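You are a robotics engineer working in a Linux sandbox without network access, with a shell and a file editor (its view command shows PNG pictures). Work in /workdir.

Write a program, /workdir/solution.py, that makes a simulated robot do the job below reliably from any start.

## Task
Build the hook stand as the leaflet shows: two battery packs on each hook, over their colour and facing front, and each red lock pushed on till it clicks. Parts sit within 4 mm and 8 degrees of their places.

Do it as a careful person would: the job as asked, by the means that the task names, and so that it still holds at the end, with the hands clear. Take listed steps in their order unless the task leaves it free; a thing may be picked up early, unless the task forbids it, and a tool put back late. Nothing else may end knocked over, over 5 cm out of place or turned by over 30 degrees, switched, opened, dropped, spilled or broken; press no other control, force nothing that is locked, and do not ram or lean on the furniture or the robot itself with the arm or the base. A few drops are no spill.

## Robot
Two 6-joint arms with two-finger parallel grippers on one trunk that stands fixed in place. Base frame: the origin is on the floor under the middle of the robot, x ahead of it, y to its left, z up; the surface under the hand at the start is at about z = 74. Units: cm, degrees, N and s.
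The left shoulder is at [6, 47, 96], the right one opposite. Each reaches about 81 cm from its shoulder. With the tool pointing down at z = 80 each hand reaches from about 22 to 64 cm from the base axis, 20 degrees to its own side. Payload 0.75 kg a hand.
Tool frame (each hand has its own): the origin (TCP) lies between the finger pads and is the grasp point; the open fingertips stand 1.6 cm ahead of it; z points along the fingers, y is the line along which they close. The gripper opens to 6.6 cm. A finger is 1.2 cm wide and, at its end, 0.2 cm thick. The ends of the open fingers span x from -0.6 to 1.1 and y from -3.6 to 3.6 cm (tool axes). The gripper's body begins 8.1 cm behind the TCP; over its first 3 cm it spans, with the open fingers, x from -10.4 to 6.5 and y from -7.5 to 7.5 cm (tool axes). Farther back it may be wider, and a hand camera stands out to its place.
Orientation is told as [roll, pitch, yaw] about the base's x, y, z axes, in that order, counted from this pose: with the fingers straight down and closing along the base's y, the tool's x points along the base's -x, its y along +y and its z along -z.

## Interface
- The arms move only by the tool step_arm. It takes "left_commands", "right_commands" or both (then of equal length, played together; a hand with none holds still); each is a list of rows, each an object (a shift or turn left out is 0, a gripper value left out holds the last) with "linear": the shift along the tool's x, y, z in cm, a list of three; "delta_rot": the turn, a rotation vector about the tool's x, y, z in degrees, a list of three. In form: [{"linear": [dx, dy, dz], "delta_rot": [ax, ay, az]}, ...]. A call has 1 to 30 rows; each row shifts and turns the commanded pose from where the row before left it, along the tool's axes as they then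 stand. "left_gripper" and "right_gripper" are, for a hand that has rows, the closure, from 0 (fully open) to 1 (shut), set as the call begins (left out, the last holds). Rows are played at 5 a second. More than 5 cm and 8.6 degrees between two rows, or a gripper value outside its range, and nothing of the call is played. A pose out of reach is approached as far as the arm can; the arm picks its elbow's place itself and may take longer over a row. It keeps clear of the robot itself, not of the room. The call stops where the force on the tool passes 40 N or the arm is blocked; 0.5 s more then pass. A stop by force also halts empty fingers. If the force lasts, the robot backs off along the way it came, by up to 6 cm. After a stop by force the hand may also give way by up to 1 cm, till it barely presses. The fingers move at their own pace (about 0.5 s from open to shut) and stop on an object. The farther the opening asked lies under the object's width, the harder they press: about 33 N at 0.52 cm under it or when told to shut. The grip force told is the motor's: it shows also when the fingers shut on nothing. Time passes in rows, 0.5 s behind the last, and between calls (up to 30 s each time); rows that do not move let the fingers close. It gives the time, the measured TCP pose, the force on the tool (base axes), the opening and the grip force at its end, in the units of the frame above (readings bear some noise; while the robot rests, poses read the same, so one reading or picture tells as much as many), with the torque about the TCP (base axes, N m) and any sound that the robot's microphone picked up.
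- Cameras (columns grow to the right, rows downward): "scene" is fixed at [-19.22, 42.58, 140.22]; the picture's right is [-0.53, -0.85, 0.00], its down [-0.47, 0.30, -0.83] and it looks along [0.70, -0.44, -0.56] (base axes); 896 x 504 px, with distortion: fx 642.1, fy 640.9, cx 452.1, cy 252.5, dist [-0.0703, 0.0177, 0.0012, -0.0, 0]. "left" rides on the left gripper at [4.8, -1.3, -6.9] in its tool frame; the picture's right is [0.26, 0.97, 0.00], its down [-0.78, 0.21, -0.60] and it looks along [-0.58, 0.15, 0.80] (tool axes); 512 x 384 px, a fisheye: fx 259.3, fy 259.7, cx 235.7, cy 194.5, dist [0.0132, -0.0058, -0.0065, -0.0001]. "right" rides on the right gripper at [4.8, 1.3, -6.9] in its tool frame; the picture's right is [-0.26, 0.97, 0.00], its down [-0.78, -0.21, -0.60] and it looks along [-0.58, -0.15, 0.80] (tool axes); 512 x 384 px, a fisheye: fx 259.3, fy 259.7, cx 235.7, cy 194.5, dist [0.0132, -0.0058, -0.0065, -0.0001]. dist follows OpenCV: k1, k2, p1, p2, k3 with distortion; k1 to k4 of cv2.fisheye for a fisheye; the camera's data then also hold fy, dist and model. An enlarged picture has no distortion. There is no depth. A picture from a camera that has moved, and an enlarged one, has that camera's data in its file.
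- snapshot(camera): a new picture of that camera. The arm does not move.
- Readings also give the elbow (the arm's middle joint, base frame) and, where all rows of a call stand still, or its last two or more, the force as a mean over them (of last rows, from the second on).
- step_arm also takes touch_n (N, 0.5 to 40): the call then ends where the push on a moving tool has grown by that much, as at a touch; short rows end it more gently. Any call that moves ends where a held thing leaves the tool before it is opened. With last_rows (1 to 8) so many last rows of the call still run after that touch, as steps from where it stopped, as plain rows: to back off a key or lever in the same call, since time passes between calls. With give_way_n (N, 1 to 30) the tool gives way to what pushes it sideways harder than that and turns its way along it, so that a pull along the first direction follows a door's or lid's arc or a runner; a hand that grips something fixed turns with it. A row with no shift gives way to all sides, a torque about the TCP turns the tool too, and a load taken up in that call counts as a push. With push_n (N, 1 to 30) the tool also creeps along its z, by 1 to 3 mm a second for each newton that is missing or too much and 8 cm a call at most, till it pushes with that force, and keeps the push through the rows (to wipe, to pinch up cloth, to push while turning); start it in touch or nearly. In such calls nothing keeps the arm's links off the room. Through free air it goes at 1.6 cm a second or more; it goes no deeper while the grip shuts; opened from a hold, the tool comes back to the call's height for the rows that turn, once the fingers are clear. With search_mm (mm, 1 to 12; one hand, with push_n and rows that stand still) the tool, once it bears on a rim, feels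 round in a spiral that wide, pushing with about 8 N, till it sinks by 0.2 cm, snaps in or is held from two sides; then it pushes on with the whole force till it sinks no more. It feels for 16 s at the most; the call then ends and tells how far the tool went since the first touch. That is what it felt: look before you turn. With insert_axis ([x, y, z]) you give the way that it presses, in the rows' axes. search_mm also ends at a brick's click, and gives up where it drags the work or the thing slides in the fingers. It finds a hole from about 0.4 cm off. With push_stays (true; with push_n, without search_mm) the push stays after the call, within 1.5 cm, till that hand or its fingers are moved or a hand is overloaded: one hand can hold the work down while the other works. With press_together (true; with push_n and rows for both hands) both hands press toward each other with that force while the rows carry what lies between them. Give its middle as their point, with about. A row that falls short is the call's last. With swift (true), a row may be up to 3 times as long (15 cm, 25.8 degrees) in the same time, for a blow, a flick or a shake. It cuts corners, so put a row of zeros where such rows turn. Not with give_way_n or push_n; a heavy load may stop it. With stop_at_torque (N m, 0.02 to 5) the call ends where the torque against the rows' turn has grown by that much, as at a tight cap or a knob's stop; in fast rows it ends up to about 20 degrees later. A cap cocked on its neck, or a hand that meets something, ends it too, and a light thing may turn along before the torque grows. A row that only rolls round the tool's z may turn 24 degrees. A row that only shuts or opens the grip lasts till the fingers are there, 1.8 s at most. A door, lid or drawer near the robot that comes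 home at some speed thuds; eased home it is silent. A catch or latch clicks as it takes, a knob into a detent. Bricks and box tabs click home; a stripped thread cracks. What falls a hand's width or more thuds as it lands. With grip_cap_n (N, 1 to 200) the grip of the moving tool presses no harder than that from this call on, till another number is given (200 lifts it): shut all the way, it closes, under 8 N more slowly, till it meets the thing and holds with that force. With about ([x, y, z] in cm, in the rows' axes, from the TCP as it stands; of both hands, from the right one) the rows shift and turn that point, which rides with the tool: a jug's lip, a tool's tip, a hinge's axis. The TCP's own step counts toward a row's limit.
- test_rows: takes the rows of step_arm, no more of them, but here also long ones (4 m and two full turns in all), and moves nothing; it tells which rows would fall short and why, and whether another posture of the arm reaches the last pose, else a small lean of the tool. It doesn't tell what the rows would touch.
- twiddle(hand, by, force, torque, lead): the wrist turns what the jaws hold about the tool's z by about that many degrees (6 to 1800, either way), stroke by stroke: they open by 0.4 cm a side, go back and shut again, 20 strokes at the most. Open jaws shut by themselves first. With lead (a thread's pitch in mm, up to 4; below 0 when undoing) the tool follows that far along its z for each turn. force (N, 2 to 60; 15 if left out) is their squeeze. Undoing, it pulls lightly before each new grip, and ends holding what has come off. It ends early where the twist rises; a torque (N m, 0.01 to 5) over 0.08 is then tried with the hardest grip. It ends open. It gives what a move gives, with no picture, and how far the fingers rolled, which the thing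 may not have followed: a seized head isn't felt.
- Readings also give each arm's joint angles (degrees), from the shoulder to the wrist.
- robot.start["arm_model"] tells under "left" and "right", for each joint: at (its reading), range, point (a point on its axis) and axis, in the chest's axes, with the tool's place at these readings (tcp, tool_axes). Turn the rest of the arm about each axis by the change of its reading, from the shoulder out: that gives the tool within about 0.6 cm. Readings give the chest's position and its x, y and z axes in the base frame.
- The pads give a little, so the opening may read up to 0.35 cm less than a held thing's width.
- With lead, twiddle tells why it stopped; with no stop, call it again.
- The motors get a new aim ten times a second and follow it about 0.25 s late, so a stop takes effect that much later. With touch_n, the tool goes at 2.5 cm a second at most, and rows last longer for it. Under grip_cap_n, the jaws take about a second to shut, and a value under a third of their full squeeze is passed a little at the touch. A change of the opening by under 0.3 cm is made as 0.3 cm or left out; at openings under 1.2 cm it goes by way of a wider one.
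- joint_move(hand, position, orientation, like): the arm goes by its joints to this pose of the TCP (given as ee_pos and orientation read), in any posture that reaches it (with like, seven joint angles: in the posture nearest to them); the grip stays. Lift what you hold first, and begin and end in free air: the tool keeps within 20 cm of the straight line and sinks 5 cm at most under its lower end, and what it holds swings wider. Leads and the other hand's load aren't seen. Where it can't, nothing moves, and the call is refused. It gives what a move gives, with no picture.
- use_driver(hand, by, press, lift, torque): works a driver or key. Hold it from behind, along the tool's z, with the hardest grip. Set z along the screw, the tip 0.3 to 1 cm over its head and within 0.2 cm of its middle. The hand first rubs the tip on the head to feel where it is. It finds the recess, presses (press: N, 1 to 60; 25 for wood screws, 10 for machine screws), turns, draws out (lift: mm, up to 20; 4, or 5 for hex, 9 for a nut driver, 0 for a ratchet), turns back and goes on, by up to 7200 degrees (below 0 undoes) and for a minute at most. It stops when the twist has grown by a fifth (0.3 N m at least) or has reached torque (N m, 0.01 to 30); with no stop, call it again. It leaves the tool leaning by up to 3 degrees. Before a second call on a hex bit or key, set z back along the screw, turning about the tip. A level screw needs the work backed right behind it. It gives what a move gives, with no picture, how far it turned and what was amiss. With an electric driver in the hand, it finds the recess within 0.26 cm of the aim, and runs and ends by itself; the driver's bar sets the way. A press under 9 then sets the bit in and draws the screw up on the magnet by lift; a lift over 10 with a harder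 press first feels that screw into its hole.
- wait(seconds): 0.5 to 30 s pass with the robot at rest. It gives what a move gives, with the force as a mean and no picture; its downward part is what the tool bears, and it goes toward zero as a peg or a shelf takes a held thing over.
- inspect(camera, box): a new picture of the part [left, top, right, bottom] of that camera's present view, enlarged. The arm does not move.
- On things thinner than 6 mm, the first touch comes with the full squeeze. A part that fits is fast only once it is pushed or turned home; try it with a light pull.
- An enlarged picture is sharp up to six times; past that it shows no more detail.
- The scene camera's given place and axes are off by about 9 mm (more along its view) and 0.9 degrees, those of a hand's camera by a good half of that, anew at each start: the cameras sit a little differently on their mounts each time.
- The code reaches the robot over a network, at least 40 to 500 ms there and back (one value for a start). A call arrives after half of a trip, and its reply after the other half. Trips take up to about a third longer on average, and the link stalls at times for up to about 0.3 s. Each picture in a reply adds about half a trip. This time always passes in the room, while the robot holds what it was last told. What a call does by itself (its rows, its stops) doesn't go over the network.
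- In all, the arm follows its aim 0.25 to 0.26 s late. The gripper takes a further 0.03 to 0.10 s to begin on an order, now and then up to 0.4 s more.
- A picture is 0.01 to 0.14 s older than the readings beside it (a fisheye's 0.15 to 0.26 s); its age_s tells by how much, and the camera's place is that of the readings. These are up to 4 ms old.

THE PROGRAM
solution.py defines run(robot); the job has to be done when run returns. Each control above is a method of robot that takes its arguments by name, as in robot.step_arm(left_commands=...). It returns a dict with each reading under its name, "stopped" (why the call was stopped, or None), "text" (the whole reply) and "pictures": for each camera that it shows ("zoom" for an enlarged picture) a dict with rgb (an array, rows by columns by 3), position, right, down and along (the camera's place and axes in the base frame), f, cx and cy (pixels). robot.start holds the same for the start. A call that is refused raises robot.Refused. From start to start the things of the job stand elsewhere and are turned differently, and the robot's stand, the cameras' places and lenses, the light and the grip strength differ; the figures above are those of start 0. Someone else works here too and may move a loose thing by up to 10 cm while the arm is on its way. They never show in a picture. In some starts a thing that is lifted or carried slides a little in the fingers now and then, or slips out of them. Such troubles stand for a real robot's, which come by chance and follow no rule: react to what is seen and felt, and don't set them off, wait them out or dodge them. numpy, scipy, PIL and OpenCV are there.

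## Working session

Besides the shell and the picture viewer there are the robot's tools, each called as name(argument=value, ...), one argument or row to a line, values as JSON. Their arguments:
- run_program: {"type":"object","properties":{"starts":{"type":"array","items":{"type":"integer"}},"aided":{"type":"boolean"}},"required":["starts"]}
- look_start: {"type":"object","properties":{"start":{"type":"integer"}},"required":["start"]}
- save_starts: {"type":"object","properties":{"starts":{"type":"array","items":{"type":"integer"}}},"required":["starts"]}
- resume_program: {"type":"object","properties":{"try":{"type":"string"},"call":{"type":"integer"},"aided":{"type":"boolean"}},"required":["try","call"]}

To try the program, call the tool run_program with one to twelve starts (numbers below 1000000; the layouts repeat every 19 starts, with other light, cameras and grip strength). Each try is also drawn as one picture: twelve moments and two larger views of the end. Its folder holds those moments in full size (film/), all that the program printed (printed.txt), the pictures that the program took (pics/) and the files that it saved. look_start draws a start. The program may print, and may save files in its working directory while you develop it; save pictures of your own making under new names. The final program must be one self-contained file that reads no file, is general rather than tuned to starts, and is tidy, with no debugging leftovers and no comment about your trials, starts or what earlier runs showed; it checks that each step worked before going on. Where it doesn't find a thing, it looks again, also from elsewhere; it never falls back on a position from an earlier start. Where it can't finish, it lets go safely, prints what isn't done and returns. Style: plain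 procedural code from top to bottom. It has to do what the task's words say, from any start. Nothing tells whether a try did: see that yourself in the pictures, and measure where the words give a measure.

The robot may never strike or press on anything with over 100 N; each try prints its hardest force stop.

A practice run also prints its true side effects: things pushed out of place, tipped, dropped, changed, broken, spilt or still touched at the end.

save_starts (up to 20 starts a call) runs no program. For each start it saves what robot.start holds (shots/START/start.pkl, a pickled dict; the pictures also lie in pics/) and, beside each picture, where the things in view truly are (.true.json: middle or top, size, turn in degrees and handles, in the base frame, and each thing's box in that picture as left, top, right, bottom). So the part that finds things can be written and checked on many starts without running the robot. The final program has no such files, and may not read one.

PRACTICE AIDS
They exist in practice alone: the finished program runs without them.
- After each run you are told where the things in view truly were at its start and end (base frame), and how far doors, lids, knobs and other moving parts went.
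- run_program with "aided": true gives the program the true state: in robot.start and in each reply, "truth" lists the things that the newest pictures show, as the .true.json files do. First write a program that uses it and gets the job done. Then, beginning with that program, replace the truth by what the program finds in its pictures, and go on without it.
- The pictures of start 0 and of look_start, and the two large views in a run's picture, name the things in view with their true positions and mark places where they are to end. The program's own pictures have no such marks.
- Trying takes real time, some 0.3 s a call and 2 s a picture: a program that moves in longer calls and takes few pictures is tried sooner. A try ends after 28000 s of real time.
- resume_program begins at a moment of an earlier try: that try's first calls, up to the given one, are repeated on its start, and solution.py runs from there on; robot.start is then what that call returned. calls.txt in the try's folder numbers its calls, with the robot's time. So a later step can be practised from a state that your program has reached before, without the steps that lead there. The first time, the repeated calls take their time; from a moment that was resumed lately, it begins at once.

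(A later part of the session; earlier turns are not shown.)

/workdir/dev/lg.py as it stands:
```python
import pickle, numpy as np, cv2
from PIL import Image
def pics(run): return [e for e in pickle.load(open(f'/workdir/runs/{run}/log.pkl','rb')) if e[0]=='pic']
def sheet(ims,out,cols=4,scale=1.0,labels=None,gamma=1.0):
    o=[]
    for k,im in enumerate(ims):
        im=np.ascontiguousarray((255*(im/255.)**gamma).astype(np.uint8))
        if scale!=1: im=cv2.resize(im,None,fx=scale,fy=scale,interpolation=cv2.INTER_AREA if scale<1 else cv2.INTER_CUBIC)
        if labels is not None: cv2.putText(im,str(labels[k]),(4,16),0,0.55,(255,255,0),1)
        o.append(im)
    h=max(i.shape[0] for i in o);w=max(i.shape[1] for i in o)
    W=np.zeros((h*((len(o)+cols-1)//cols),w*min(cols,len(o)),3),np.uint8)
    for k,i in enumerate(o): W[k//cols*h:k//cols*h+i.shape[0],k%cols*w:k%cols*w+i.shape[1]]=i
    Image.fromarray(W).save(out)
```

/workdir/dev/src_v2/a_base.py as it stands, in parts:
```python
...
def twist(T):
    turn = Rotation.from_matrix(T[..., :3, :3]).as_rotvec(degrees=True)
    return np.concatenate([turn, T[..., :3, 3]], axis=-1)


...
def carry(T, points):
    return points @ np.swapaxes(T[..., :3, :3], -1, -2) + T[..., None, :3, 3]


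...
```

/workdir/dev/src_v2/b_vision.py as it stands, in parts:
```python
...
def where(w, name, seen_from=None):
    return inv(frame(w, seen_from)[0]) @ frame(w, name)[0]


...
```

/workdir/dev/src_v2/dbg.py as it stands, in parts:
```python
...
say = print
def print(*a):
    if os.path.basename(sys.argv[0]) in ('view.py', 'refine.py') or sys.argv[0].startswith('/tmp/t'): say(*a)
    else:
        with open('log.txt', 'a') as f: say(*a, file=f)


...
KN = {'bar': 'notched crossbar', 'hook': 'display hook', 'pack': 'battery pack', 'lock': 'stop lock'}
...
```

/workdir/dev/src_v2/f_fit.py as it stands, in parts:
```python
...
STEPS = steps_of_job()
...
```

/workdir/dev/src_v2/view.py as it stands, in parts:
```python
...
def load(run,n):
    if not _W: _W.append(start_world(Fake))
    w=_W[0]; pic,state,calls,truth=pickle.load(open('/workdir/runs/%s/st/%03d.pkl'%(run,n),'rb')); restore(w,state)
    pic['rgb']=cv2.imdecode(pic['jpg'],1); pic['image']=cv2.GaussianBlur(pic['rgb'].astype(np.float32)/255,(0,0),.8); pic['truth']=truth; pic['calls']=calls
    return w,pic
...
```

```bash
cd /workdir; cat > /tmp/t17.py <<'E'
import sys,pickle,numpy as np
run=sys.argv[1]; key=sys.argv[2]
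for n in map(int,sys.argv[3:]):
    pic,state,calls,truth=pickle.load(open('/workdir/runs/%s/st/%03d.pkl'%(run,n),'rb'))
    print(n,pic['camera'],'c%d'%calls,[(np.round(t['middle'],2).tolist(),t.get('turn')) for t in truth if key in t['name']] if truth else None)
E
python - <<'E'
import pickle
pic,state,calls,truth=pickle.load(open('/workdir/runs/023_start47/st/140.pkl','rb')); print(truth[0]); print(len(truth))
E
python src/view.py 023_start47 fit 0.6 4 140 141 142 143 144 145 146 147 148 152 153 154
```

```text
{'name': 'notched crossbar', 'centre': [50.5, 0.3, 90.8], 'size': [32.2, 1.0, 3.1], 'yaw': -90.0, 'tilt': 0, 'foot_top_z': [89.3, 92.4]}
16
140 kit 68 0.95 (0.0,0.02,s0); stand 58 0.96 (0.0,0.02,s1); crossbar 70 0.95 (0.0,0.01,s0); hook1 34 0.81 (0.1,0.01,s0); lock1 15 0.95 (0.2,0.01,s0); hook2 36 0.78 (0.1,0.01,s0); hook3 35 0.55 (0.1,0.03,s0); teal1 17 0.92 (0.1,0.02,s0); purple2 13 0.93 (0.1,0.01,s0); green2 19 0.88 (0.0,0.00,s0); orange2 9 0.61 (0.1,0.01,s0)
141 kit 64 0.93 (0.1,0.02,s1); stand 109 0.96 (0.1,0.04,s2); crossbar 60 0.95 (0.1,0.04,s1); lock1 13 0.93 (0.4,0.02,s0); hook2 81 0.75 (0.1,0.02,s0); lock2 10 0.94 (0.3,0.02,s0); hook3 72 0.92 (0.4,0.05,s1); hook4 18 0.88 (0.2,0.02,s0)
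142 kit 51 0.99 (0.0,0.01,s0); stand 102 0.98 (0.0,0.01,s0); crossbar 55 0.99 (0.0,0.02,s0); hook2 26 0.79 (0.2,0.00,s0); hook3 51 0.72 (0.3,0.02,s0)
143 kit 67 0.96 (0.0,0.01,s0); stand 39 0.99 (0.0,0.01,s0); crossbar 79 0.92 (0.1,0.04,s2); hook1 24 0.70 (0.1,0.02,s0); lock1 16 0.96 (0.2,0.01,s0); hook2 40 0.72 (0.2,0.03,s0); hook3 38 0.72 (2.9,0.16,s2); teal1 15 0.93 (0.1,0.01,s0); purple2 11 0.95 (0.1,0.01,s0); green2 12 0.82 (0.1,0.00,s0)
144 kit 64 0.93 (0.0,0.01,s0); stand 106 0.97 (0.0,0.01,s0); crossbar 66 0.88 (0.3,0.08,s6); lock1 10 0.97 (0.5,0.03,s0); hook2 78 0.63 (0.5,0.04,s1); hook3 76 0.85 (6.5,0.39,s10); hook4 16 0.90 (0.0,0.01,s0)
145 kit 51 0.99 (0.0,0.01,s0); stand 100 0.98 (0.0,0.01,s0); crossbar 64 0.90 (0.2,0.02,s2); hook1 28 0.84 (0.2,0.02,s0); hook2 13 0.61 (0.1,0.01,s0); hook3 43 0.66 (4.8,0.30,s5)
146 kit 71 0.97 (0.0,0.04,s0); stand 67 0.97 (0.1,0.02,s0); crossbar 107 0.86 (0.1,0.02,s1); hook1 26 0.71 (0.2,0.04,s1); lock1 15 0.96 (0.2,0.00,s0); hook2 42 0.71 (0.1,0.04,s1); hook3 30 0.63 (0.3,0.08,s2); teal1 18 0.89 (0.1,0.02,s0); purple2 12 0.82 (0.1,0.01,s0); green2 15 0.95 (0.1,0.02,s1)
147 kit 60 0.93 (0.0,0.02,s0); stand 105 0.98 (0.0,0.02,s1); crossbar 66 0.91 (0.2,0.03,s1); lock1 9 0.84 (0.3,0.01,s0); hook2 82 0.68 (0.5,0.03,s1); lock2 8 0.93 (0.1,0.01,s0); hook3 80 0.62 (2.9,0.19,s9); hook4 12 0.89 (0.0,0.01,s0)
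148 kit 51 0.99 (0.0,0.01,s0); stand 100 0.98 (0.0,0.01,s0); crossbar 63 0.89 (0.2,0.01,s1); hook1 22 0.82 (0.2,0.03,s0); hook3 48 0.57 (2.4,0.07,s4)
152 kit 80 0.97 (0.1,0.01,s0); stand 97 0.95 (0.0,0.04,s1); crossbar 79 0.95 (0.1,0.02,s0); hook1 25 0.57 (0.1,0.03,s0); lock1 14 0.95 (0.1,0.01,s0); hook2 46 0.75 (0.1,0.03,s0); lock2 13 0.96 (0.4,0.01,s0); hook3 36 0.80 (1.8,0.12,s2); teal1 15 0.83 (0.0,0.02,s0); purple2 10 0.94 (0.1,0.00,s0); green2 15 0.86 (0.0,0.00,s0)
153 kit 60 0.93 (0.0,0.02,s1); stand 90 0.98 (0.1,0.03,s1); crossbar 60 0.90 (0.1,0.02,s1); lock1 10 0.97 (0.1,0.00,s0); hook2 82 0.70 (0.3,0.03,s0); lock2 13 0.94 (0.0,0.02,s0); hook3 77 0.83 (2.5,0.18,s5); hook4 8 0.82 (0.0,0.01,s0)
154 kit 51 0.99 (0.0,0.01,s0); stand 93 0.98 (0.0,0.01,s0); crossbar 54 0.95 (0.1,0.00,s0); hook3 46 0.82 (1.9,0.09,s2)
```

View /tmp/a.png

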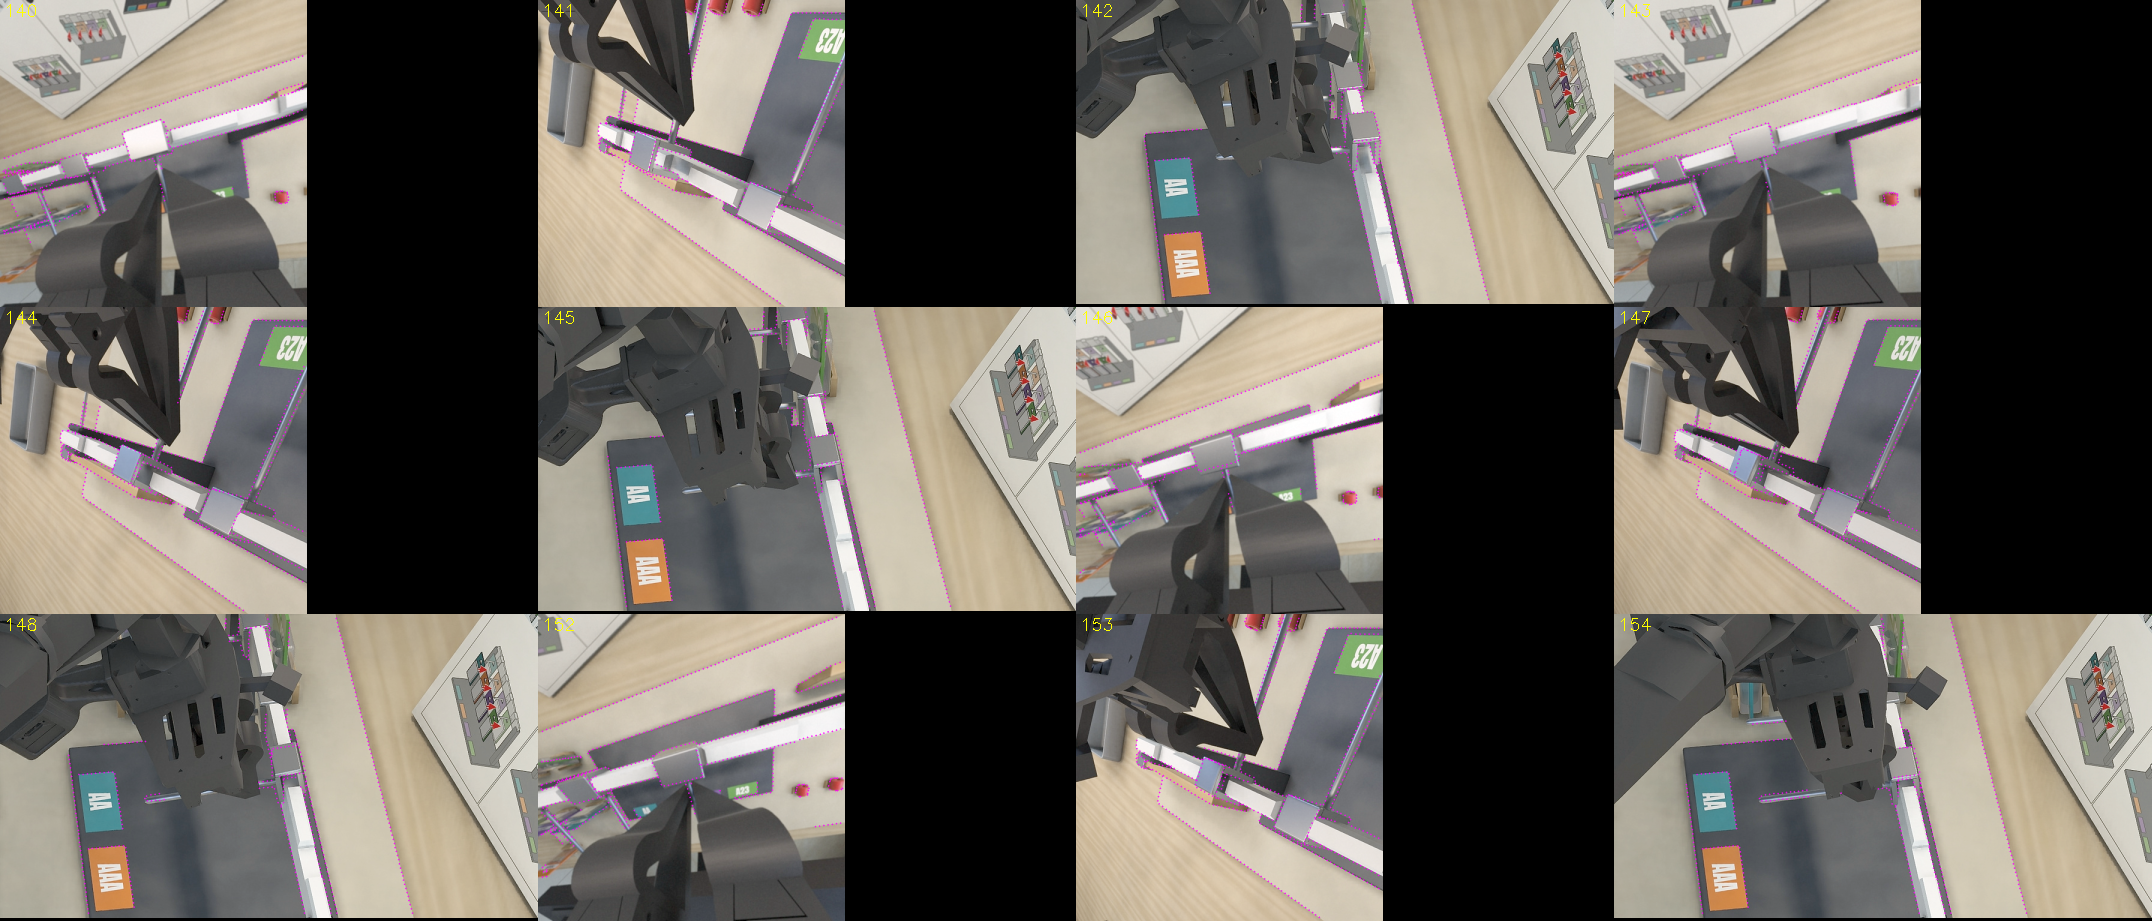

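```bash
cd /workdir; cat > /tmp/t17.py <<'E'
import sys; sys.path.insert(0,'/workdir/src')
from view import *
run=sys.argv[1]; name=sys.argv[2]; key=KN[name.split()[-2] if 'pack' in name else {'crossbar':'bar'}.get(name,name.split()[0])]
for n in map(int,sys.argv[3:]):
    w,pic=load(run,n); node=w['nodes'][name]; P=node['shape']['points']; c=carry(where(w,name),((P.min(0)+P.max(0))/2)[None])[0]
    ts=[t for t in pic['truth'] or [] if t['name']==key]; t=min(ts,key=lambda t:norm(np.array(t['centre'])-c)) if ts else {}
    base,goal=STEPS[name]
    say(n,pic['camera'][0],'c%d'%pic['calls'],node['parent'],'est',c.round(2),'rel',twist(inv(goal)@where(w,name,base)).round(2),'| true',t.get('centre'),t.get('yaw'),t.get('tilt'),t.get('foot_top_z'))
E
python /tmp/t17.py 023_start47 "hook 3" 134 137 140 143 146 149 152 155 156; python /tmp/t17.py 023_start47 crossbar 140 146 152 155 156; python - <<'E'
import pickle,numpy as np
np.set_printoptions(precision=1,suppress=True,linewidth=200)
for p in pickle.load(open('/workdir/runs/023_start47/plays.pkl','rb')):
    if 272<p['call']<304: print(p['call'],p['hand'][0],len(p['path']),p['free'],np.array(p['force']),p['after'],p['after']-p['path'][-1])
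E
```

```text
134 r c270 right est [46.67 -3.59 95.21] rel [-0.16 -1.04 -0.22 -0.26 -0.11  4.55] | true [46.3, -3.5, 95.7] -90.0 86 [93.8, 97.5]
137 r c274 right est [46.6  -3.56 94.08] rel [-0.05  0.22 -0.23 -0.3  -0.1   3.36] | true [46.2, -3.5, 94.5] -90.0 88 [92.8, 96.1]
140 r c278 right est [46.6  -3.55 93.54] rel [-0.22  0.07  0.15 -0.31 -0.03  2.84] | true [46.2, -3.4, 93.9] -90.0 88 [92.2, 95.5]
143 r c284 right est [46.82 -3.4  91.72] rel [-0.09 -0.3   0.02 -0.09  0.11  1.05] | true [46.4, -3.3, 91.9] -90.0 95 [90.0, 93.7]
146 r c288 right est [46.87 -3.31 91.45] rel [ 0.23 -0.75  0.13 -0.04  0.19  0.84] | true [46.4, -3.2, 91.6] -90.0 96 [89.7, 93.6]
149 r c292 right est [46.91 -3.32 91.41] rel [ 0.71 -0.75 -0.02  0.01  0.15  0.82] | true [46.4, -3.3, 91.6] -89.0 95 [89.8, 93.5]
152 r c296 right est [46.9  -3.29 91.25] rel [ 0.25 -0.65 -0.01  0.01  0.19  0.66] | true [46.4, -3.3, 91.5] -89.0 93 [89.8, 93.3]
155 s c302 right est [ 34.88 -44.45 104.03] rel [  31.04    3.04 -172.32  -20.    -41.39   12.  ] | true [34.2, -44.6, 104.6] 106.0 40 [99.7, 109.4]
156 s c303 right est [ 34.88 -44.45 104.03] rel [  31.04    3.04 -172.32  -20.01  -41.39   12.  ] | true [34.2, -44.6, 104.5] 106.0 40 [99.7, 109.4]
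140 r c278 stand est [51.01  0.19 90.73] rel [ 0.01 -0.27  0.01  0.02  0.01 -0.02] | true [50.5, 0.3, 90.8] -90.0 0 [89.3, 92.4]
146 r c288 stand est [51.    0.2  90.72] rel [ 0.01 -0.62  0.    0.03  0.02 -0.03] | true [50.5, 0.3, 90.9] -90.0 2 [89.3, 92.4]
152 r c296 stand est [50.99  0.21 90.72] rel [ 0.01 -0.98 -0.01  0.04  0.03 -0.03] | true [50.5, 0.4, 90.9] -90.0 2 [89.3, 92.4]
155 s c302 stand est [50.99  0.22 90.72] rel [ 0.01 -1.11 -0.01  0.04  0.03 -0.03] | true [49.8, -0.8, 92.0] -92.0 4 [89.3, 94.8]
156 s c303 stand est [50.99  0.22 90.72] rel [ 0.01 -1.11 -0.01  0.04  0.03 -0.03] | true [49.8, -0.8, 92.0] -92.0 4 [89.3, 94.8]
273 r 1 True [ 4.3  6.1 -0.1] [  53.5   41.    53.5  -22.4   70.2 -125.3] [-0.1  0.1  0.2  0.1 -0.1  0.2]
277 r 2 True [ 2.9  4.  -0.3] [  53.5   41.    54.7  -22.5   68.8 -125. ] [-0.  -0.  -0.3  0.   0.4 -0.3]
281 r 2 True [-1.8  0.   2.5] [  53.5   41.2   55.8  -22.7   67.2 -124.1] [ 0.1  0.1 -0.1 -0.2 -0.   0.1]
282 r 1 True [-4.6 -4.6 -0.4] [  53.2   41.9   54.8  -22.2   67.6 -124.7] [ 0.1  0.1  0.1  0.1 -0.   0. ]
283 r 2 True [-2.  -4.1  2.3] [  53.4   42.    56.5  -23.    65.8 -123.6] [ 0.2 -0.   0.  -0.4 -0.1  0.3]
287 r 3 True [-8.4 -9.8  7.3] [  51.9   45.2   49.6  -17.1   71.8 -128.4] [ 0.3 -0.5 -0.6 -0.4  0.5  0.1]
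291 r 2 True [-7.5 -8.2  5. ] [  50.3   50.9   37.7  -11.6   82.2 -133.3] [ 0.1 -0.8  0.1 -0.1 -0.2  0.2]
295 r 2 True [-6.1 -7.6  5.2] [  49.3   55.2   29.1   -8.5   88.6 -135.4] [ 0.2 -0.  -1.3 -0.3  0.7  0.1]
299 l 12 True [2.4 0.  0.2] [  2.3 -25.4 120.    6.2  72.7   0.3] [-0.1  0.2 -0.3 -0.3  0.1 -0.5]
301 r 35 True [1.6 0.8 1.6] [  6.3 -24.6 119.4  -2.3  70.7  -3. ] [ 0.3  0.1 -0.  -0.4 -0.3  0.5]
```

```bash
cd /workdir; for r in 46 56; do echo "=== $r"; grep -n -A200 "== purple pack 2" runs/023_start$r/log.txt | cut -c1-200 | head -24; done; echo; grep -h -E "^entered" runs/02[0-3]_*/log.txt | wc -l
```

```text
=== 46
91:== purple pack 2 [c720 p380 877s cpu173]
92-plan green pack 2 inf NONE  [c720 p380 877s cpu173]
93-plan green pack 2 8.7 l pt[0,1.8,2.8] z[0,-0.7,-0.7] y[1,0,0] > r pt[0,0,-3.4] z[0.9,0,-0.5] y[0,1,0] @[44,0,86] width 3.59 DARING 1.2 [c720 p380 880s cpu176]
94-SETBACK the green pack 2 jams [c737 p385 902s cpu177] [3.52, 6.6]
95-== setback green pack 2 [c737 p385 902s cpu177]
96-search green pack 2 [c741 p388 908s cpu178]
97-   patch 0 2 0.43 [-127.53    7.94  120.49    6.85   22.11    1.02] 1 [c744 p390 912s cpu180]
98-   identify green pack 2 4.2 0.99 4.2 0.99 ev 0.89 [   0.21   -0.17 -178.92    3.5    22.32    4.76]
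99-found green pack 2 on kit at [64.64 11.27 79.59] x [1. 0. 0.] z [-0.  0.  1.] ('err', array([ 0.34, -1.03,  0.09]), -89.0, 0) [c747 p392 917s cpu183]
100-plan green pack 2 inf NONE  [c747 p392 917s cpu183]
101-plan green pack 2 8.6 l pt[0,1.8,2.8] z[0,-0.7,-0.7] y[1,0,0] > r pt[0,0,-3.4] z[0.9,0,-0.5] y[0,1,0] @[44,0,86] width 3.52 DARING 1.2 [c747 p392 920s cpu186]
102-SETBACK the green pack 2 jams [c761 p397 936s cpu187] [3.55, 6.6]
103-== setback green pack 2 [c761 p397 936s cpu187]
104-search green pack 2 [c765 p400 941s cpu188]
105-   patch 0 2 0.43 [ 3.1  90.9  -3.02  6.14 21.62  0.41] 1 [c768 p402 945s cpu189]
106-   identify green pack 2 4.2 0.99 4.2 0.99 ev 0.88 [-0.17 -0.26  1.08  3.47 22.34  4.8 ]
107-found green pack 2 on kit at [64.64 11.28 79.64] x [1. 0. 0.] z [-0.  0.  1.] ('err', array([ 0.34, -1.02,  0.14]), -89.0, 0) [c771 p404 950s cpu192]
108-plan green pack 2 inf NONE  [c771 p404 950s cpu192]
109-plan green pack 2 8.7 l pt[0,1.8,2.8] z[0,-0.7,-0.7] y[1,0,0] > r pt[0,0,-3.4] z[0.9,0,-0.5] y[0,1,0] @[44,0,86] width 3.55 DARING 1.2 [c771 p404 953s cpu195]
110-SETBACK the green pack 2 jams [c786 p409 969s cpu196] [3.54, 6.6]
111-== setback green pack 2 [c786 p409 969s cpu196]
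112-search green pack 2 [c790 p412 974s cpu197]
113-   patch 0 2 0.42 [103.47 -25.17  94.3    5.98  21.43   0.29] 1 [c793 p414 978s cpu199]
114-   identify green pack 2 4.5 0.98 4.6 0.98 ev 0.94 [ 0.05 -0.15  0.77  3.51 22.4   4.75]
=== 56
93:== purple pack 2 [c805 p412 978s cpu181]
94-plan green pack 2 inf NONE  [c805 p412 978s cpu181]
95-plan green pack 2 9.1 l pt[0,1.8,2.8] z[0,-0.7,-0.7] y[1,0,0] > r pt[0,0,-3.4] z[0.9,0,-0.5] y[0,1,0] @[49,5,86] width 6.60 DARING 1.5 [c805 p412 980s cpu183]
96-SETBACK the green pack 2 jams [c823 p417 1005s cpu184] [3.59, 6.6]
97-== setback green pack 2 [c823 p417 1005s cpu184]
98-search green pack 2 [c827 p420 1010s cpu186]
99-   patch 0 2 0.23 [-57.32  -4.57   1.9    3.92  19.33   4.76] 1 [c830 p422 1015s cpu187]
100-   identify green pack 2 4.4 0.97 4.4 0.98 ev 0.96 [   0.53    0.09 -179.01    3.53   22.35    4.72]
101-found green pack 2 on kit at [69.33 27.97 79.4 ] x [-1. -0. -0.] z [-0. -0.  1.] ('err', array([ 0.03,  0.67, -0.1 ]), -89.0, 0) [c834 p424 1024s cpu192]
102-plan green pack 2 inf NONE  [c834 p424 1024s cpu192]
103-plan green pack 2 9.6 l pt[0,-1.8,2.8] z[0,0.5,-0.8] y[1,0,0] > r pt[0,0,0] z[1,0,-0.3] y[0,1,0] @[42,-8,84] width 3.59 DARING 1.7 [c834 p424 1026s cpu194]
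104-SETBACK the green pack 2 jams [c849 p429 1045s cpu194] [3.54, 6.6]
105-== setback green pack 2 [c849 p429 1045s cpu194]
106-search green pack 2 [c853 p432 1049s cpu195]
107-   patch 0 2 0.39 [  1.92  15.65 -21.89   3.85  22.03   3.73] 1 [c856 p434 1053s cpu197]
108-   identify green pack 2 4.2 0.96 4.2 0.97 ev 0.96 [ 0.   -4.1   0.55  3.25 22.14  4.73]
109-found green pack 2 on kit at [69.06 27.76 79.41] x [-1.  -0.  -0.1] z [-0.1 -0.   1. ] ('err', array([-0.04,  0.66, -0.09]), -90.0, 4) [c859 p436 1060s cpu200]
110-plan green pack 2 inf NONE  [c859 p436 1060s cpu200]
111-plan green pack 2 9.2 l pt[0,-1.8,2.8] z[0,0.5,-0.9] y[1,0,0] > r pt[0,0,0] z[1,0,-0.3] y[0,1,0] @[42,-8,84] width 3.54 DARING 1.4 [c859 p436 1062s cpu202]
112-SETBACK the green pack 2 jams [c875 p441 1079s cpu203] [3.52, 6.6]
113-== setback green pack 2 [c875 p441 1079s cpu203]
114-search green pack 2 [c879 p444 1083s cpu204]
115-   patch 0 2 0.36 [  -8.69 -105.23   51.37    5.82   22.07    3.42] 1 [c882 p446 1087s cpu205]
116-   identify green pack 2 4.2 0.95 4.2 0.95 ev 0.97 [   5.92    0.8  -179.76    3.29   22.15    4.75]

233
```

```bash
cd /workdir; grep -n -v -E "^(entered|placed|final|plan|   push)" runs/023_start39/log.txt | cut -c1-190 | awk 'NR>22' | head -70
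```

```text
101:clicked [-0.54  0.11  0.28 -0.   -0.07  0.14] [-0.    0.02 -0.05 -0.46  0.01  0.  ]
102:== lock 1 [c827 p422 973s cpu148]
108:click plan 1.9 lock 2 l pt[-0.1,0,0] z[0.4,0,-0.9] y[0,1,0] dy 33 hold [-10.  -0.   1.] [ 0.7  0.3 -0.7]
109:   jump stand p452 [ 0.    0.   -0.12  0.06 -0.    0.  ] 0.78
114:   [call 893 step_arm] None ['heard: snap'] ['heard', 'truth']
116:clicked [-0.18  0.47  0.69  0.06 -0.07  0.09] [-0.01  0.02 -0.08 -0.41  0.04  0.  ]
117:== lock 2 [c903 p454 1080s cpu160]
123:click plan 1.0 lock 3 l pt[-0.1,0,0] z[0.2,0,-1] y[0,1,0] dy 41 hold [-10.  -6.   1.] [ 0.7  0.  -0.7]
128:   [call 969 step_arm] None ['heard: snap'] ['heard', 'truth']
130:   jump hook 3 p485 [ 0.01 -1.56  0.3  -0.01  0.18  0.08] 0.84
131:clicked [-0.07  1.92 -0.07 -0.04  0.05  0.44] [-0.06  0.04 -0.06 -0.36  0.04  0.  ]
132:SETBACK the lock 3 has not clicked [c978 p486 1184s cpu169] [5.08, 0.0]
133:== setback lock 3 [c978 p486 1184s cpu169]
134:search lock 3 [c982 p489 1188s cpu170]
135:   patch 0 2 0.44 [  21.8   116.21 -125.3     6.44  -64.98   -0.33] 2 [c985 p491 1192s cpu171]
136:   identify lock 3 4.8 0.98 4.8 0.98 ev 0.94 [179.21   0.69  -0.48  -9.18  -3.54  15.39]
137:found lock 3 on hook 3 at [46.62  6.64 90.48] x [ 1.  0. -0.] z [-0. -0. -1.] ('err', array([0.02, 0.14, 0.28]), -90.0, 90) [c988 p493 1199s cpu175]
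143:click plan 1.6 lock 4 r pt[-0.1,0,0] z[0.4,0,-0.9] y[0,1,0] dy 46 hold [-10.  -9.   1.] [ 0.7 -0.3 -0.7]
151:   [call 1061 step_arm] stopped in row 3 (right hand): the arm was blocked; the commanded pose is now the measured one ['stops so far: 1', 'stopped in row 3 (right hand): the arm was blo
152:   [call 1062 joint_move] None ['stops so far: 1'] ['stops so far', 'truth']
153:   [call 1063 step_arm] None ['stops so far: 1'] ['stops so far', 'truth']
154:   [call 1064 step_arm] None ['stops so far: 1'] ['stops so far', 'truth']
155:   [call 1065 step_arm] None ['stops so far: 1'] ['stops so far', 'truth']
156:   [call 1066 step_arm] None ['stops so far: 1'] ['stops so far', 'truth']
157:   [call 1067 step_arm] None ['stops so far: 1'] ['stops so far', 'truth']
158:SETBACK the right arm stopped: stopped in row 3 (right hand): the arm was blocked; the commanded pose is now the measured one [c1067 p523 1291s cpu182] [0.0, 5.08]
159:== setback lock 4 [c1067 p523 1291s cpu182]
160:   [call 1068 step_arm] None ['stops so far: 1'] ['stops so far', 'truth']
161:   [call 1069 step_arm] None ['left hand out of reach, approached as far as the arm can: row 3 (row 3: the arm would meet the other arm; short by 0.4 cm and 0.0 degrees)', 'stops so far:
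162:   [call 1070 step_arm] None ['stops so far: 1'] ['stops so far', 'truth']
163:   [call 1071 step_arm] None ['stops so far: 1'] ['stops so far', 'truth']
164:   [call 1072 step_arm] None ['stops so far: 1'] ['stops so far', 'truth']
165:search lock 4 [c1075 p526 1308s cpu183]
166:   [call 1076 step_arm] None ['stops so far: 1'] ['stops so far', 'truth']
167:   patch 0 2 0.77 [ 20.11 -42.75 107.63  -9.61 -10.59  13.94] 1 [c1078 p528 1314s cpu185]
168:   [call 1079 step_arm] None ['stops so far: 1'] ['stops so far', 'truth']
169:   identify lock 4 4.6 0.98 4.6 0.98 ev 0.95 [ -3.87   0.83   0.03  -9.4  -10.96  15.39]
170:found lock 4 on hook 4 at [46.44 -0.78 90.47] x [ 1.  0. -0.] z [0.  0.1 1. ] ('err', array([-0.26, -7.18,  0.27]), -90.0, 90) [c1081 p530 1321s cpu187]
171:click plan 1.6 lock 4 r pt[-0.1,0,0] z[0.2,0.4,-0.9] y[0,0.9,0.4] dy 46 hold [-10. -12.   1.] [ 0.7 -0.3 -0.7]
172:   [call 1082 step_arm] None ['stops so far: 1'] ['stops so far', 'truth']
173:   [call 1083 step_arm] None ['stops so far: 1'] ['stops so far', 'truth']
174:   [call 1084 step_arm] None ['stops so far: 1'] ['stops so far', 'truth']
175:   [call 1085 step_arm] None ['stops so far: 1'] ['stops so far', 'truth']
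176:   [call 1086 step_arm] None ['stops so far: 1'] ['stops so far', 'truth']
177:   [call 1087 step_arm] None ['stops so far: 1'] ['stops so far', 'truth']
178:   [call 1088 step_arm] None ['stops so far: 1'] ['stops so far', 'truth']
179:   [call 1091 step_arm] None ['stops so far: 1'] ['stops so far', 'truth']
180:   [call 1094 step_arm] None ['stops so far: 1'] ['stops so far', 'truth']
181:   [call 1096 step_arm] None ['stops so far: 1'] ['stops so far', 'truth']
182:   [call 1097 step_arm] None ['stops so far: 1'] ['stops so far', 'truth']
183:   [call 1098 step_arm] None ['stops so far: 1'] ['stops so far', 'truth']
184:   [call 1099 step_arm] None ['stops so far: 1'] ['stops so far', 'truth']
186:   [call 1100 step_arm] None ['stops so far: 1'] ['stops so far', 'truth']
188:   [call 1101 step_arm] None ['stops so far: 1'] ['stops so far', 'truth']
190:   [call 1102 step_arm] None ['stops so far: 1'] ['stops so far', 'truth']
192:   [call 1103 step_arm] None ['stops so far: 1'] ['stops so far', 'truth']
193:   [call 1104 step_arm] None ['stops so far: 1'] ['stops so far', 'truth']
194:   [call 1105 step_arm] None ['stops so far: 1'] ['stops so far', 'truth']
195:   [call 1106 step_arm] None ['stops so far: 1'] ['stops so far', 'truth']
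196:   [call 1107 step_arm] None ['stops so far: 1'] ['stops so far', 'truth']
197:   jump stand p536 [ 0.01  0.03  3.28  1.   -0.25  0.02] 0.89
198:SETBACK the lock 4 is not where it was thought to be [c1109 p537 1352s cpu191] [0.0, 5.1]
199:== setback lock 4 [c1109 p537 1352s cpu191]
200:   [call 1110 step_arm] None ['stops so far: 1'] ['stops so far', 'truth']
201:   [call 1111 step_arm] None ['stops so far: 1'] ['stops so far', 'truth']
202:   [call 1112 step_arm] None ['stops so far: 1'] ['stops so far', 'truth']
203:   [call 1113 step_arm] None ['stops so far: 1'] ['stops so far', 'truth']
204:   [call 1114 step_arm] None ['stops so far: 1'] ['stops so far', 'truth']
205:search hook 4 [c1117 p540 1363s cpu193]
206:   [call 1118 step_arm] None ['stops so far: 1'] ['stops so far', 'truth']
```

```bash
cd /workdir; grep -n -v -E "^(placed|   push|   patch|== setback|search)" runs/023_start41/log.txt | cut -c1-190 | awk 'NR>20' | head -100
```

```text
26:plan hook 3 0.3 r pt[-2.6,0,-1.5] z[0.4,0.4,-0.8] y[0,0.9,0.4] width 0.30 [c218 p105 288s cpu40]
27:entered [ 0.01 -0.02  0.07  0.   -0.02  0.06]
29:final [ 0.01  0.03 -0.02  0.01  0.09  0.01] 0.72
30:== hook 3 [c253 p123 335s cpu46]
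31:plan hook 4 0.4 r pt[-2.6,0,-1.5] z[0.6,-0.3,-0.7] y[0,0.9,0.4] width 3.73 [c253 p123 335s cpu47]
32:plan hook 4 0.2 r pt[-2.6,0,-1.5] z[0.6,-0.3,-0.8] y[0,0.9,0.4] width 0.30 [c269 p130 353s cpu50]
33:entered [-0.03  0.   -0.03 -0.03  0.   -0.04]
35:final [ 0.03  0.   -0.13 -0.    0.04 -0.  ] 0.72
36:== hook 4 [c300 p148 394s cpu58]
37:plan teal pack 1 0.1 l pt[0,0,3.4] z[0.5,0,-0.9] y[0,1,0] width 6.60 [c300 p148 394s cpu58]
38:   [call 314 step_arm] stopped in row 5 (left hand): the held thing left the tool; the commanded pose is now the measured one ['stopped in row 5 (left hand): the held thing left the tool;
39:SETBACK the left arm stopped: stopped in row 5 (left hand): the held thing left the tool; the commanded pose is now the measured one [c315 p153 410s cpu59] [2.08, 3.7]
43:   identify teal pack 1 4.5 0.96 4.5 0.96 ev 0.75 [  -5.57    0.53 -179.89   -7.25   22.2     4.74]
44:found teal pack 1 on kit at [52.66 17.54 79.63] x [-1.  -0.   0.1] z [ 0.1 -0.   1. ] ('err', array([-0.94,  0.34,  0.13]), -90.0, 4) [c327 p160 426s cpu64]
45:plan teal pack 1 10.6 l pt[0,0,3.4] z[-0.7,0,-0.7] y[0,1,0] > r pt[0,0,0] z[-0.7,0,0.7] y[0,1,0] @[36,6,85] > l pt[0,0,3.4] z[0.7,0,-0.7] y[0,1,0] @[36,-18,93] width 3.75 [c327 p160 431s 
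46:   jump teal pack 1 p166 [-0.52  1.04  0.27 -0.11 -0.04 -1.09] 0.95
47:plan teal pack 1 10.5 l pt[0,0,3.4] z[-0.7,0,-0.7] y[0,1,0] > r pt[0,0,-3.4] z[0.7,0,0.7] y[0,1,0] @[36,-17,86] > l pt[0,0,3.4] z[0.7,0,-0.7] y[0,1,0] @[36,-5,86] width 5.55 [c343 p167 45
48:plan teal pack 1 5.1 r pt[0,0,-3.4] z[0.7,0,0.7] y[0,1,0] > l pt[0,0,3.4] z[0.7,0,-0.7] y[0,1,0] @[36,-5,86] width 5.55 [c363 p176 483s cpu76]
49:plan teal pack 1 0.0 l pt[0,0,3.4] z[0.7,0,-0.7] y[0,1,0] width 5.55 [c381 p185 506s cpu78]
50:entered [-0.02 -0.02  0.07]
52:final [-0.01  0.04 -0.1  -0.08 -0.02 -0.02] 0.95
53:== teal pack 1 [c413 p206 545s cpu82]
54:plan orange pack 1 2.4 l pt[0,0,3.4] z[1,0,-0.3] y[0,1,0] width 6.55 [c413 p206 545s cpu82]
55:plan orange pack 1 1.3 l pt[0,0,3.4] z[1,0,-0.3] y[0,1,0] width 5.55 [c430 p213 563s cpu83]
56:entered [ 0.02 -0.01 -0.08]
58:final [-0.18 -0.14  0.06  0.1  -0.06 -0.01] 0.96
59:== orange pack 1 [c464 p234 608s cpu94]
60:plan purple pack 1 6.9 l pt[0,0,3.4] z[-0.3,0,-1] y[0,1,0] > r pt[0,0,-1.7] z[1,0,-0.3] y[0,1,0] @[36,7,85] width 6.55 [c464 p234 609s cpu95]
61:plan purple pack 1 6.7 l pt[0,0,3.4] z[-0.3,0,-1] y[0,1,0] > r pt[0,0,0] z[1,0,-0.3] y[0,1,0] @[36,6,84] width 5.55 [c481 p241 627s cpu96]
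62:plan purple pack 1 1.8 r pt[0,0,0] z[1,0,-0.3] y[0,1,0] width 5.53 [c499 p250 651s cpu97]
63:entered [0.02 0.02 0.09]
65:final [ 0.23 -0.01 -0.22  0.1  -0.   -0.01] 0.95
66:== purple pack 1 [c536 p271 706s cpu109]
67:plan green pack 1 6.4 l pt[0,0,3.4] z[-0.3,0,-1] y[0,1,0] > r pt[0,0,0] z[1,0,-0.3] y[0,1,0] @[36,6,84] width 6.55 [c536 p271 707s cpu110]
68:plan green pack 1 6.4 l pt[0,0,3.4] z[-0.3,0,-1] y[0,1,0] > r pt[0,0,0] z[1,0,-0.3] y[0,1,0] @[36,6,84] width 5.55 [c553 p278 726s cpu112]
69:plan green pack 1 1.4 r pt[0,0,0] z[1,0,-0.3] y[0,1,0] width 5.53 [c571 p287 752s cpu113]
70:entered [ 0.03 -0.08  0.01]
72:final [ 0.2   0.18 -0.03  0.06  0.01 -0.02] 0.96
73:== green pack 1 [c603 p308 802s cpu125]
74:plan teal pack 2 0.3 l pt[0,0,3.4] z[0.5,0,-0.9] y[0,1,0] width 6.55 [c603 p308 803s cpu125]
75:plan teal pack 2 0.0 l pt[0,0,3.4] z[0.5,0,-0.9] y[0,1,0] width 5.55 [c621 p315 824s cpu126]
76:entered [ 0.03 -0.06 -0.09]
78:final [-0.04  0.26  0.15 -0.02 -0.02 -0.01] 0.96
79:== teal pack 2 [c655 p336 866s cpu131]
80:plan orange pack 2 1.6 l pt[0,0,3.4] z[0.7,0,-0.7] y[0,1,0] width 6.55 [c655 p336 866s cpu131]
81:plan orange pack 2 1.5 l pt[0,0,3.4] z[0.7,0,-0.7] y[0,1,0] width 5.55 [c672 p343 885s cpu132]
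82:entered [-0.04 -0.11 -0.03]
85:final [ 0.19 -0.05  0.32 -0.01  0.01 -0.01] 0.94
86:== orange pack 2 [c709 p367 941s cpu142]
87:plan purple pack 2 6.8 l pt[0,1.8,2.8] z[0,-0.7,-0.7] y[1,0,0] > r pt[0,0,-1.7] z[1,0,-0.3] y[0,1,0] @[43,6,85] width 6.55 [c709 p367 943s cpu144]
88:plan purple pack 2 6.9 l pt[0,1.8,2.8] z[0,-0.7,-0.7] y[1,0,0] > r pt[0,0,-1.7] z[1,0,-0.3] y[0,1,0] @[43,6,85] width 0.20 [c728 p374 967s cpu145]
89:plan purple pack 2 2.0 r pt[0,0,-1.7] z[1,0,-0.3] y[0,1,0] width 5.53 [c749 p383 998s cpu147]
90:entered [-0.02  0.02  0.02]
92:final [ 0.51 -0.16 -0.32  0.01  0.03  0.  ] 0.94
93:== purple pack 2 [c780 p404 1041s cpu156]
94:plan green pack 2 7.8 l pt[0,1.8,2.8] z[0,-0.7,-0.7] y[1,0,0] > r pt[0,0,-3.4] z[0.9,0,-0.5] y[0,1,0] @[43,6,86] width 3.60 [c780 p404 1041s cpu156]
95:plan green pack 2 7.6 l pt[0,1.8,2.8] z[0,-0.7,-0.7] y[1,0,0] > r pt[0,0,-3.4] z[0.9,0,-0.5] y[0,1,0] @[43,6,86] width 0.20 [c798 p411 1067s cpu158]
96:plan green pack 2 2.0 r pt[0,0,-3.4] z[0.9,0,-0.5] y[0,1,0] width 5.53 [c818 p420 1096s cpu160]
97:entered [ 0.09 -0.02  0.07]
99:final [-0.13  0.26  0.    0.08 -0.04 -0.06] 0.95
100:== green pack 2 [c850 p441 1143s cpu171]
101:plan lock 1 2.0 r pt[-0.1,0,0] z[0.6,0,-0.8] y[0,1,0] width 6.60 [c850 p441 1143s cpu171]
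102:plan lock 1 0.3 r pt[-0.1,0,0] z[0.6,0,-0.8] y[0,1,0] width 1.68 [c866 p448 1161s cpu172]
103:entered [-0.31  0.12 -0.02]
105:   jump hook 1 p464 [-0.13  0.96 -2.9   0.05  0.   -0.03] 0.78
108:   jump hook 1 p470 [-0.41 -0.95  2.41 -0.02  0.01  0.03] 0.85
109:final [-0.31  0.57  0.1  -0.12 -0.06 -0.  ] 0.98
110:click plan 1.6 lock 1 l pt[-0.1,0,0] z[0,-0.4,-0.9] y[0,0.9,0.4] dy 40 hold [-10.   9.   1.] [ 0.5  0.2 -0.9]
120:   [call 928 step_arm] stopped in row 3 (left hand): the arm was blocked; the commanded pose is now the measured one ['stops so far: 1', 'stopped in row 3 (left hand): the arm was blocke
121:   [call 929 joint_move] None ['stops so far: 1'] ['stops so far', 'truth']
122:   [call 930 step_arm] None ['stops so far: 1'] ['stops so far', 'truth']
123:   [call 931 step_arm] None ['stops so far: 1'] ['stops so far', 'truth']
124:   [call 932 step_arm] None ['stops so far: 1'] ['stops so far', 'truth']
125:   [call 933 step_arm] None ['stops so far: 1'] ['stops so far', 'truth']
126:   [call 934 step_arm] None ['stops so far: 1'] ['stops so far', 'truth']
127:SETBACK the left arm stopped: stopped in row 3 (left hand): the arm was blocked; the commanded pose is now the measured one [c934 p477 1279s cpu181] [5.15, 0.0]
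129:   [call 935 step_arm] None ['stops so far: 1'] ['stops so far', 'truth']
130:   [call 936 step_arm] None ['stops so far: 1'] ['stops so far', 'truth']
131:   [call 937 step_arm] None ['stops so far: 1'] ['stops so far', 'truth']
132:   [call 938 step_arm] None ['stops so far: 1'] ['stops so far', 'truth']
133:   [call 939 step_arm] None ['stops so far: 1'] ['stops so far', 'truth']
134:   [call 940 step_arm] None ['stops so far: 1'] ['stops so far', 'truth']
136:   [call 944 step_arm] None ['stops so far: 1'] ['stops so far', 'truth']
137:   [call 945 step_arm] None ['stops so far: 1'] ['stops so far', 'truth']
139:   [call 948 step_arm] None ['stops so far: 1'] ['stops so far', 'truth']
140:   identify lock 1 0.0 0.52 0.4 0.63 ev 0.56 [  62.36    1.6  -133.43    3.92   22.97    1.01]
141:   [call 951 step_arm] None ['stops so far: 1'] ['stops so far', 'truth']
143:   [call 954 step_arm] None ['stops so far: 1'] ['stops so far', 'truth']
144:   [call 955 step_arm] None ['stops so far: 1'] ['stops so far', 'truth']
145:   identify lock 1 0.3 0.67 0.3 0.70 ev 0.24 [ 28.73  13.65 104.6    4.67  21.86   0.52]
146:   [call 958 step_arm] None ['stops so far: 1'] ['stops so far', 'truth']
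148:   [call 961 step_arm] None ['stops so far: 1'] ['stops so far', 'truth']
149:   [call 962 step_arm] None ['stops so far: 1'] ['stops so far', 'truth']
150:   [call 963 step_arm] None ['stops so far: 1'] ['stops so far', 'truth']
151:   [call 966 step_arm] None ['stops so far: 1'] ['stops so far', 'truth']
153:   [call 969 step_arm] None ['stops so far: 1'] ['stops so far', 'truth']
154:   [call 970 step_arm] None ['stops so far: 1'] ['stops so far', 'truth']
155:   [call 973 step_arm] None ['stops so far: 1'] ['stops so far', 'truth']
157:   [call 976 step_arm] None ['stops so far: 1'] ['stops so far', 'truth']
158:   [call 977 step_arm] None ['stops so far: 1'] ['stops so far', 'truth']
```

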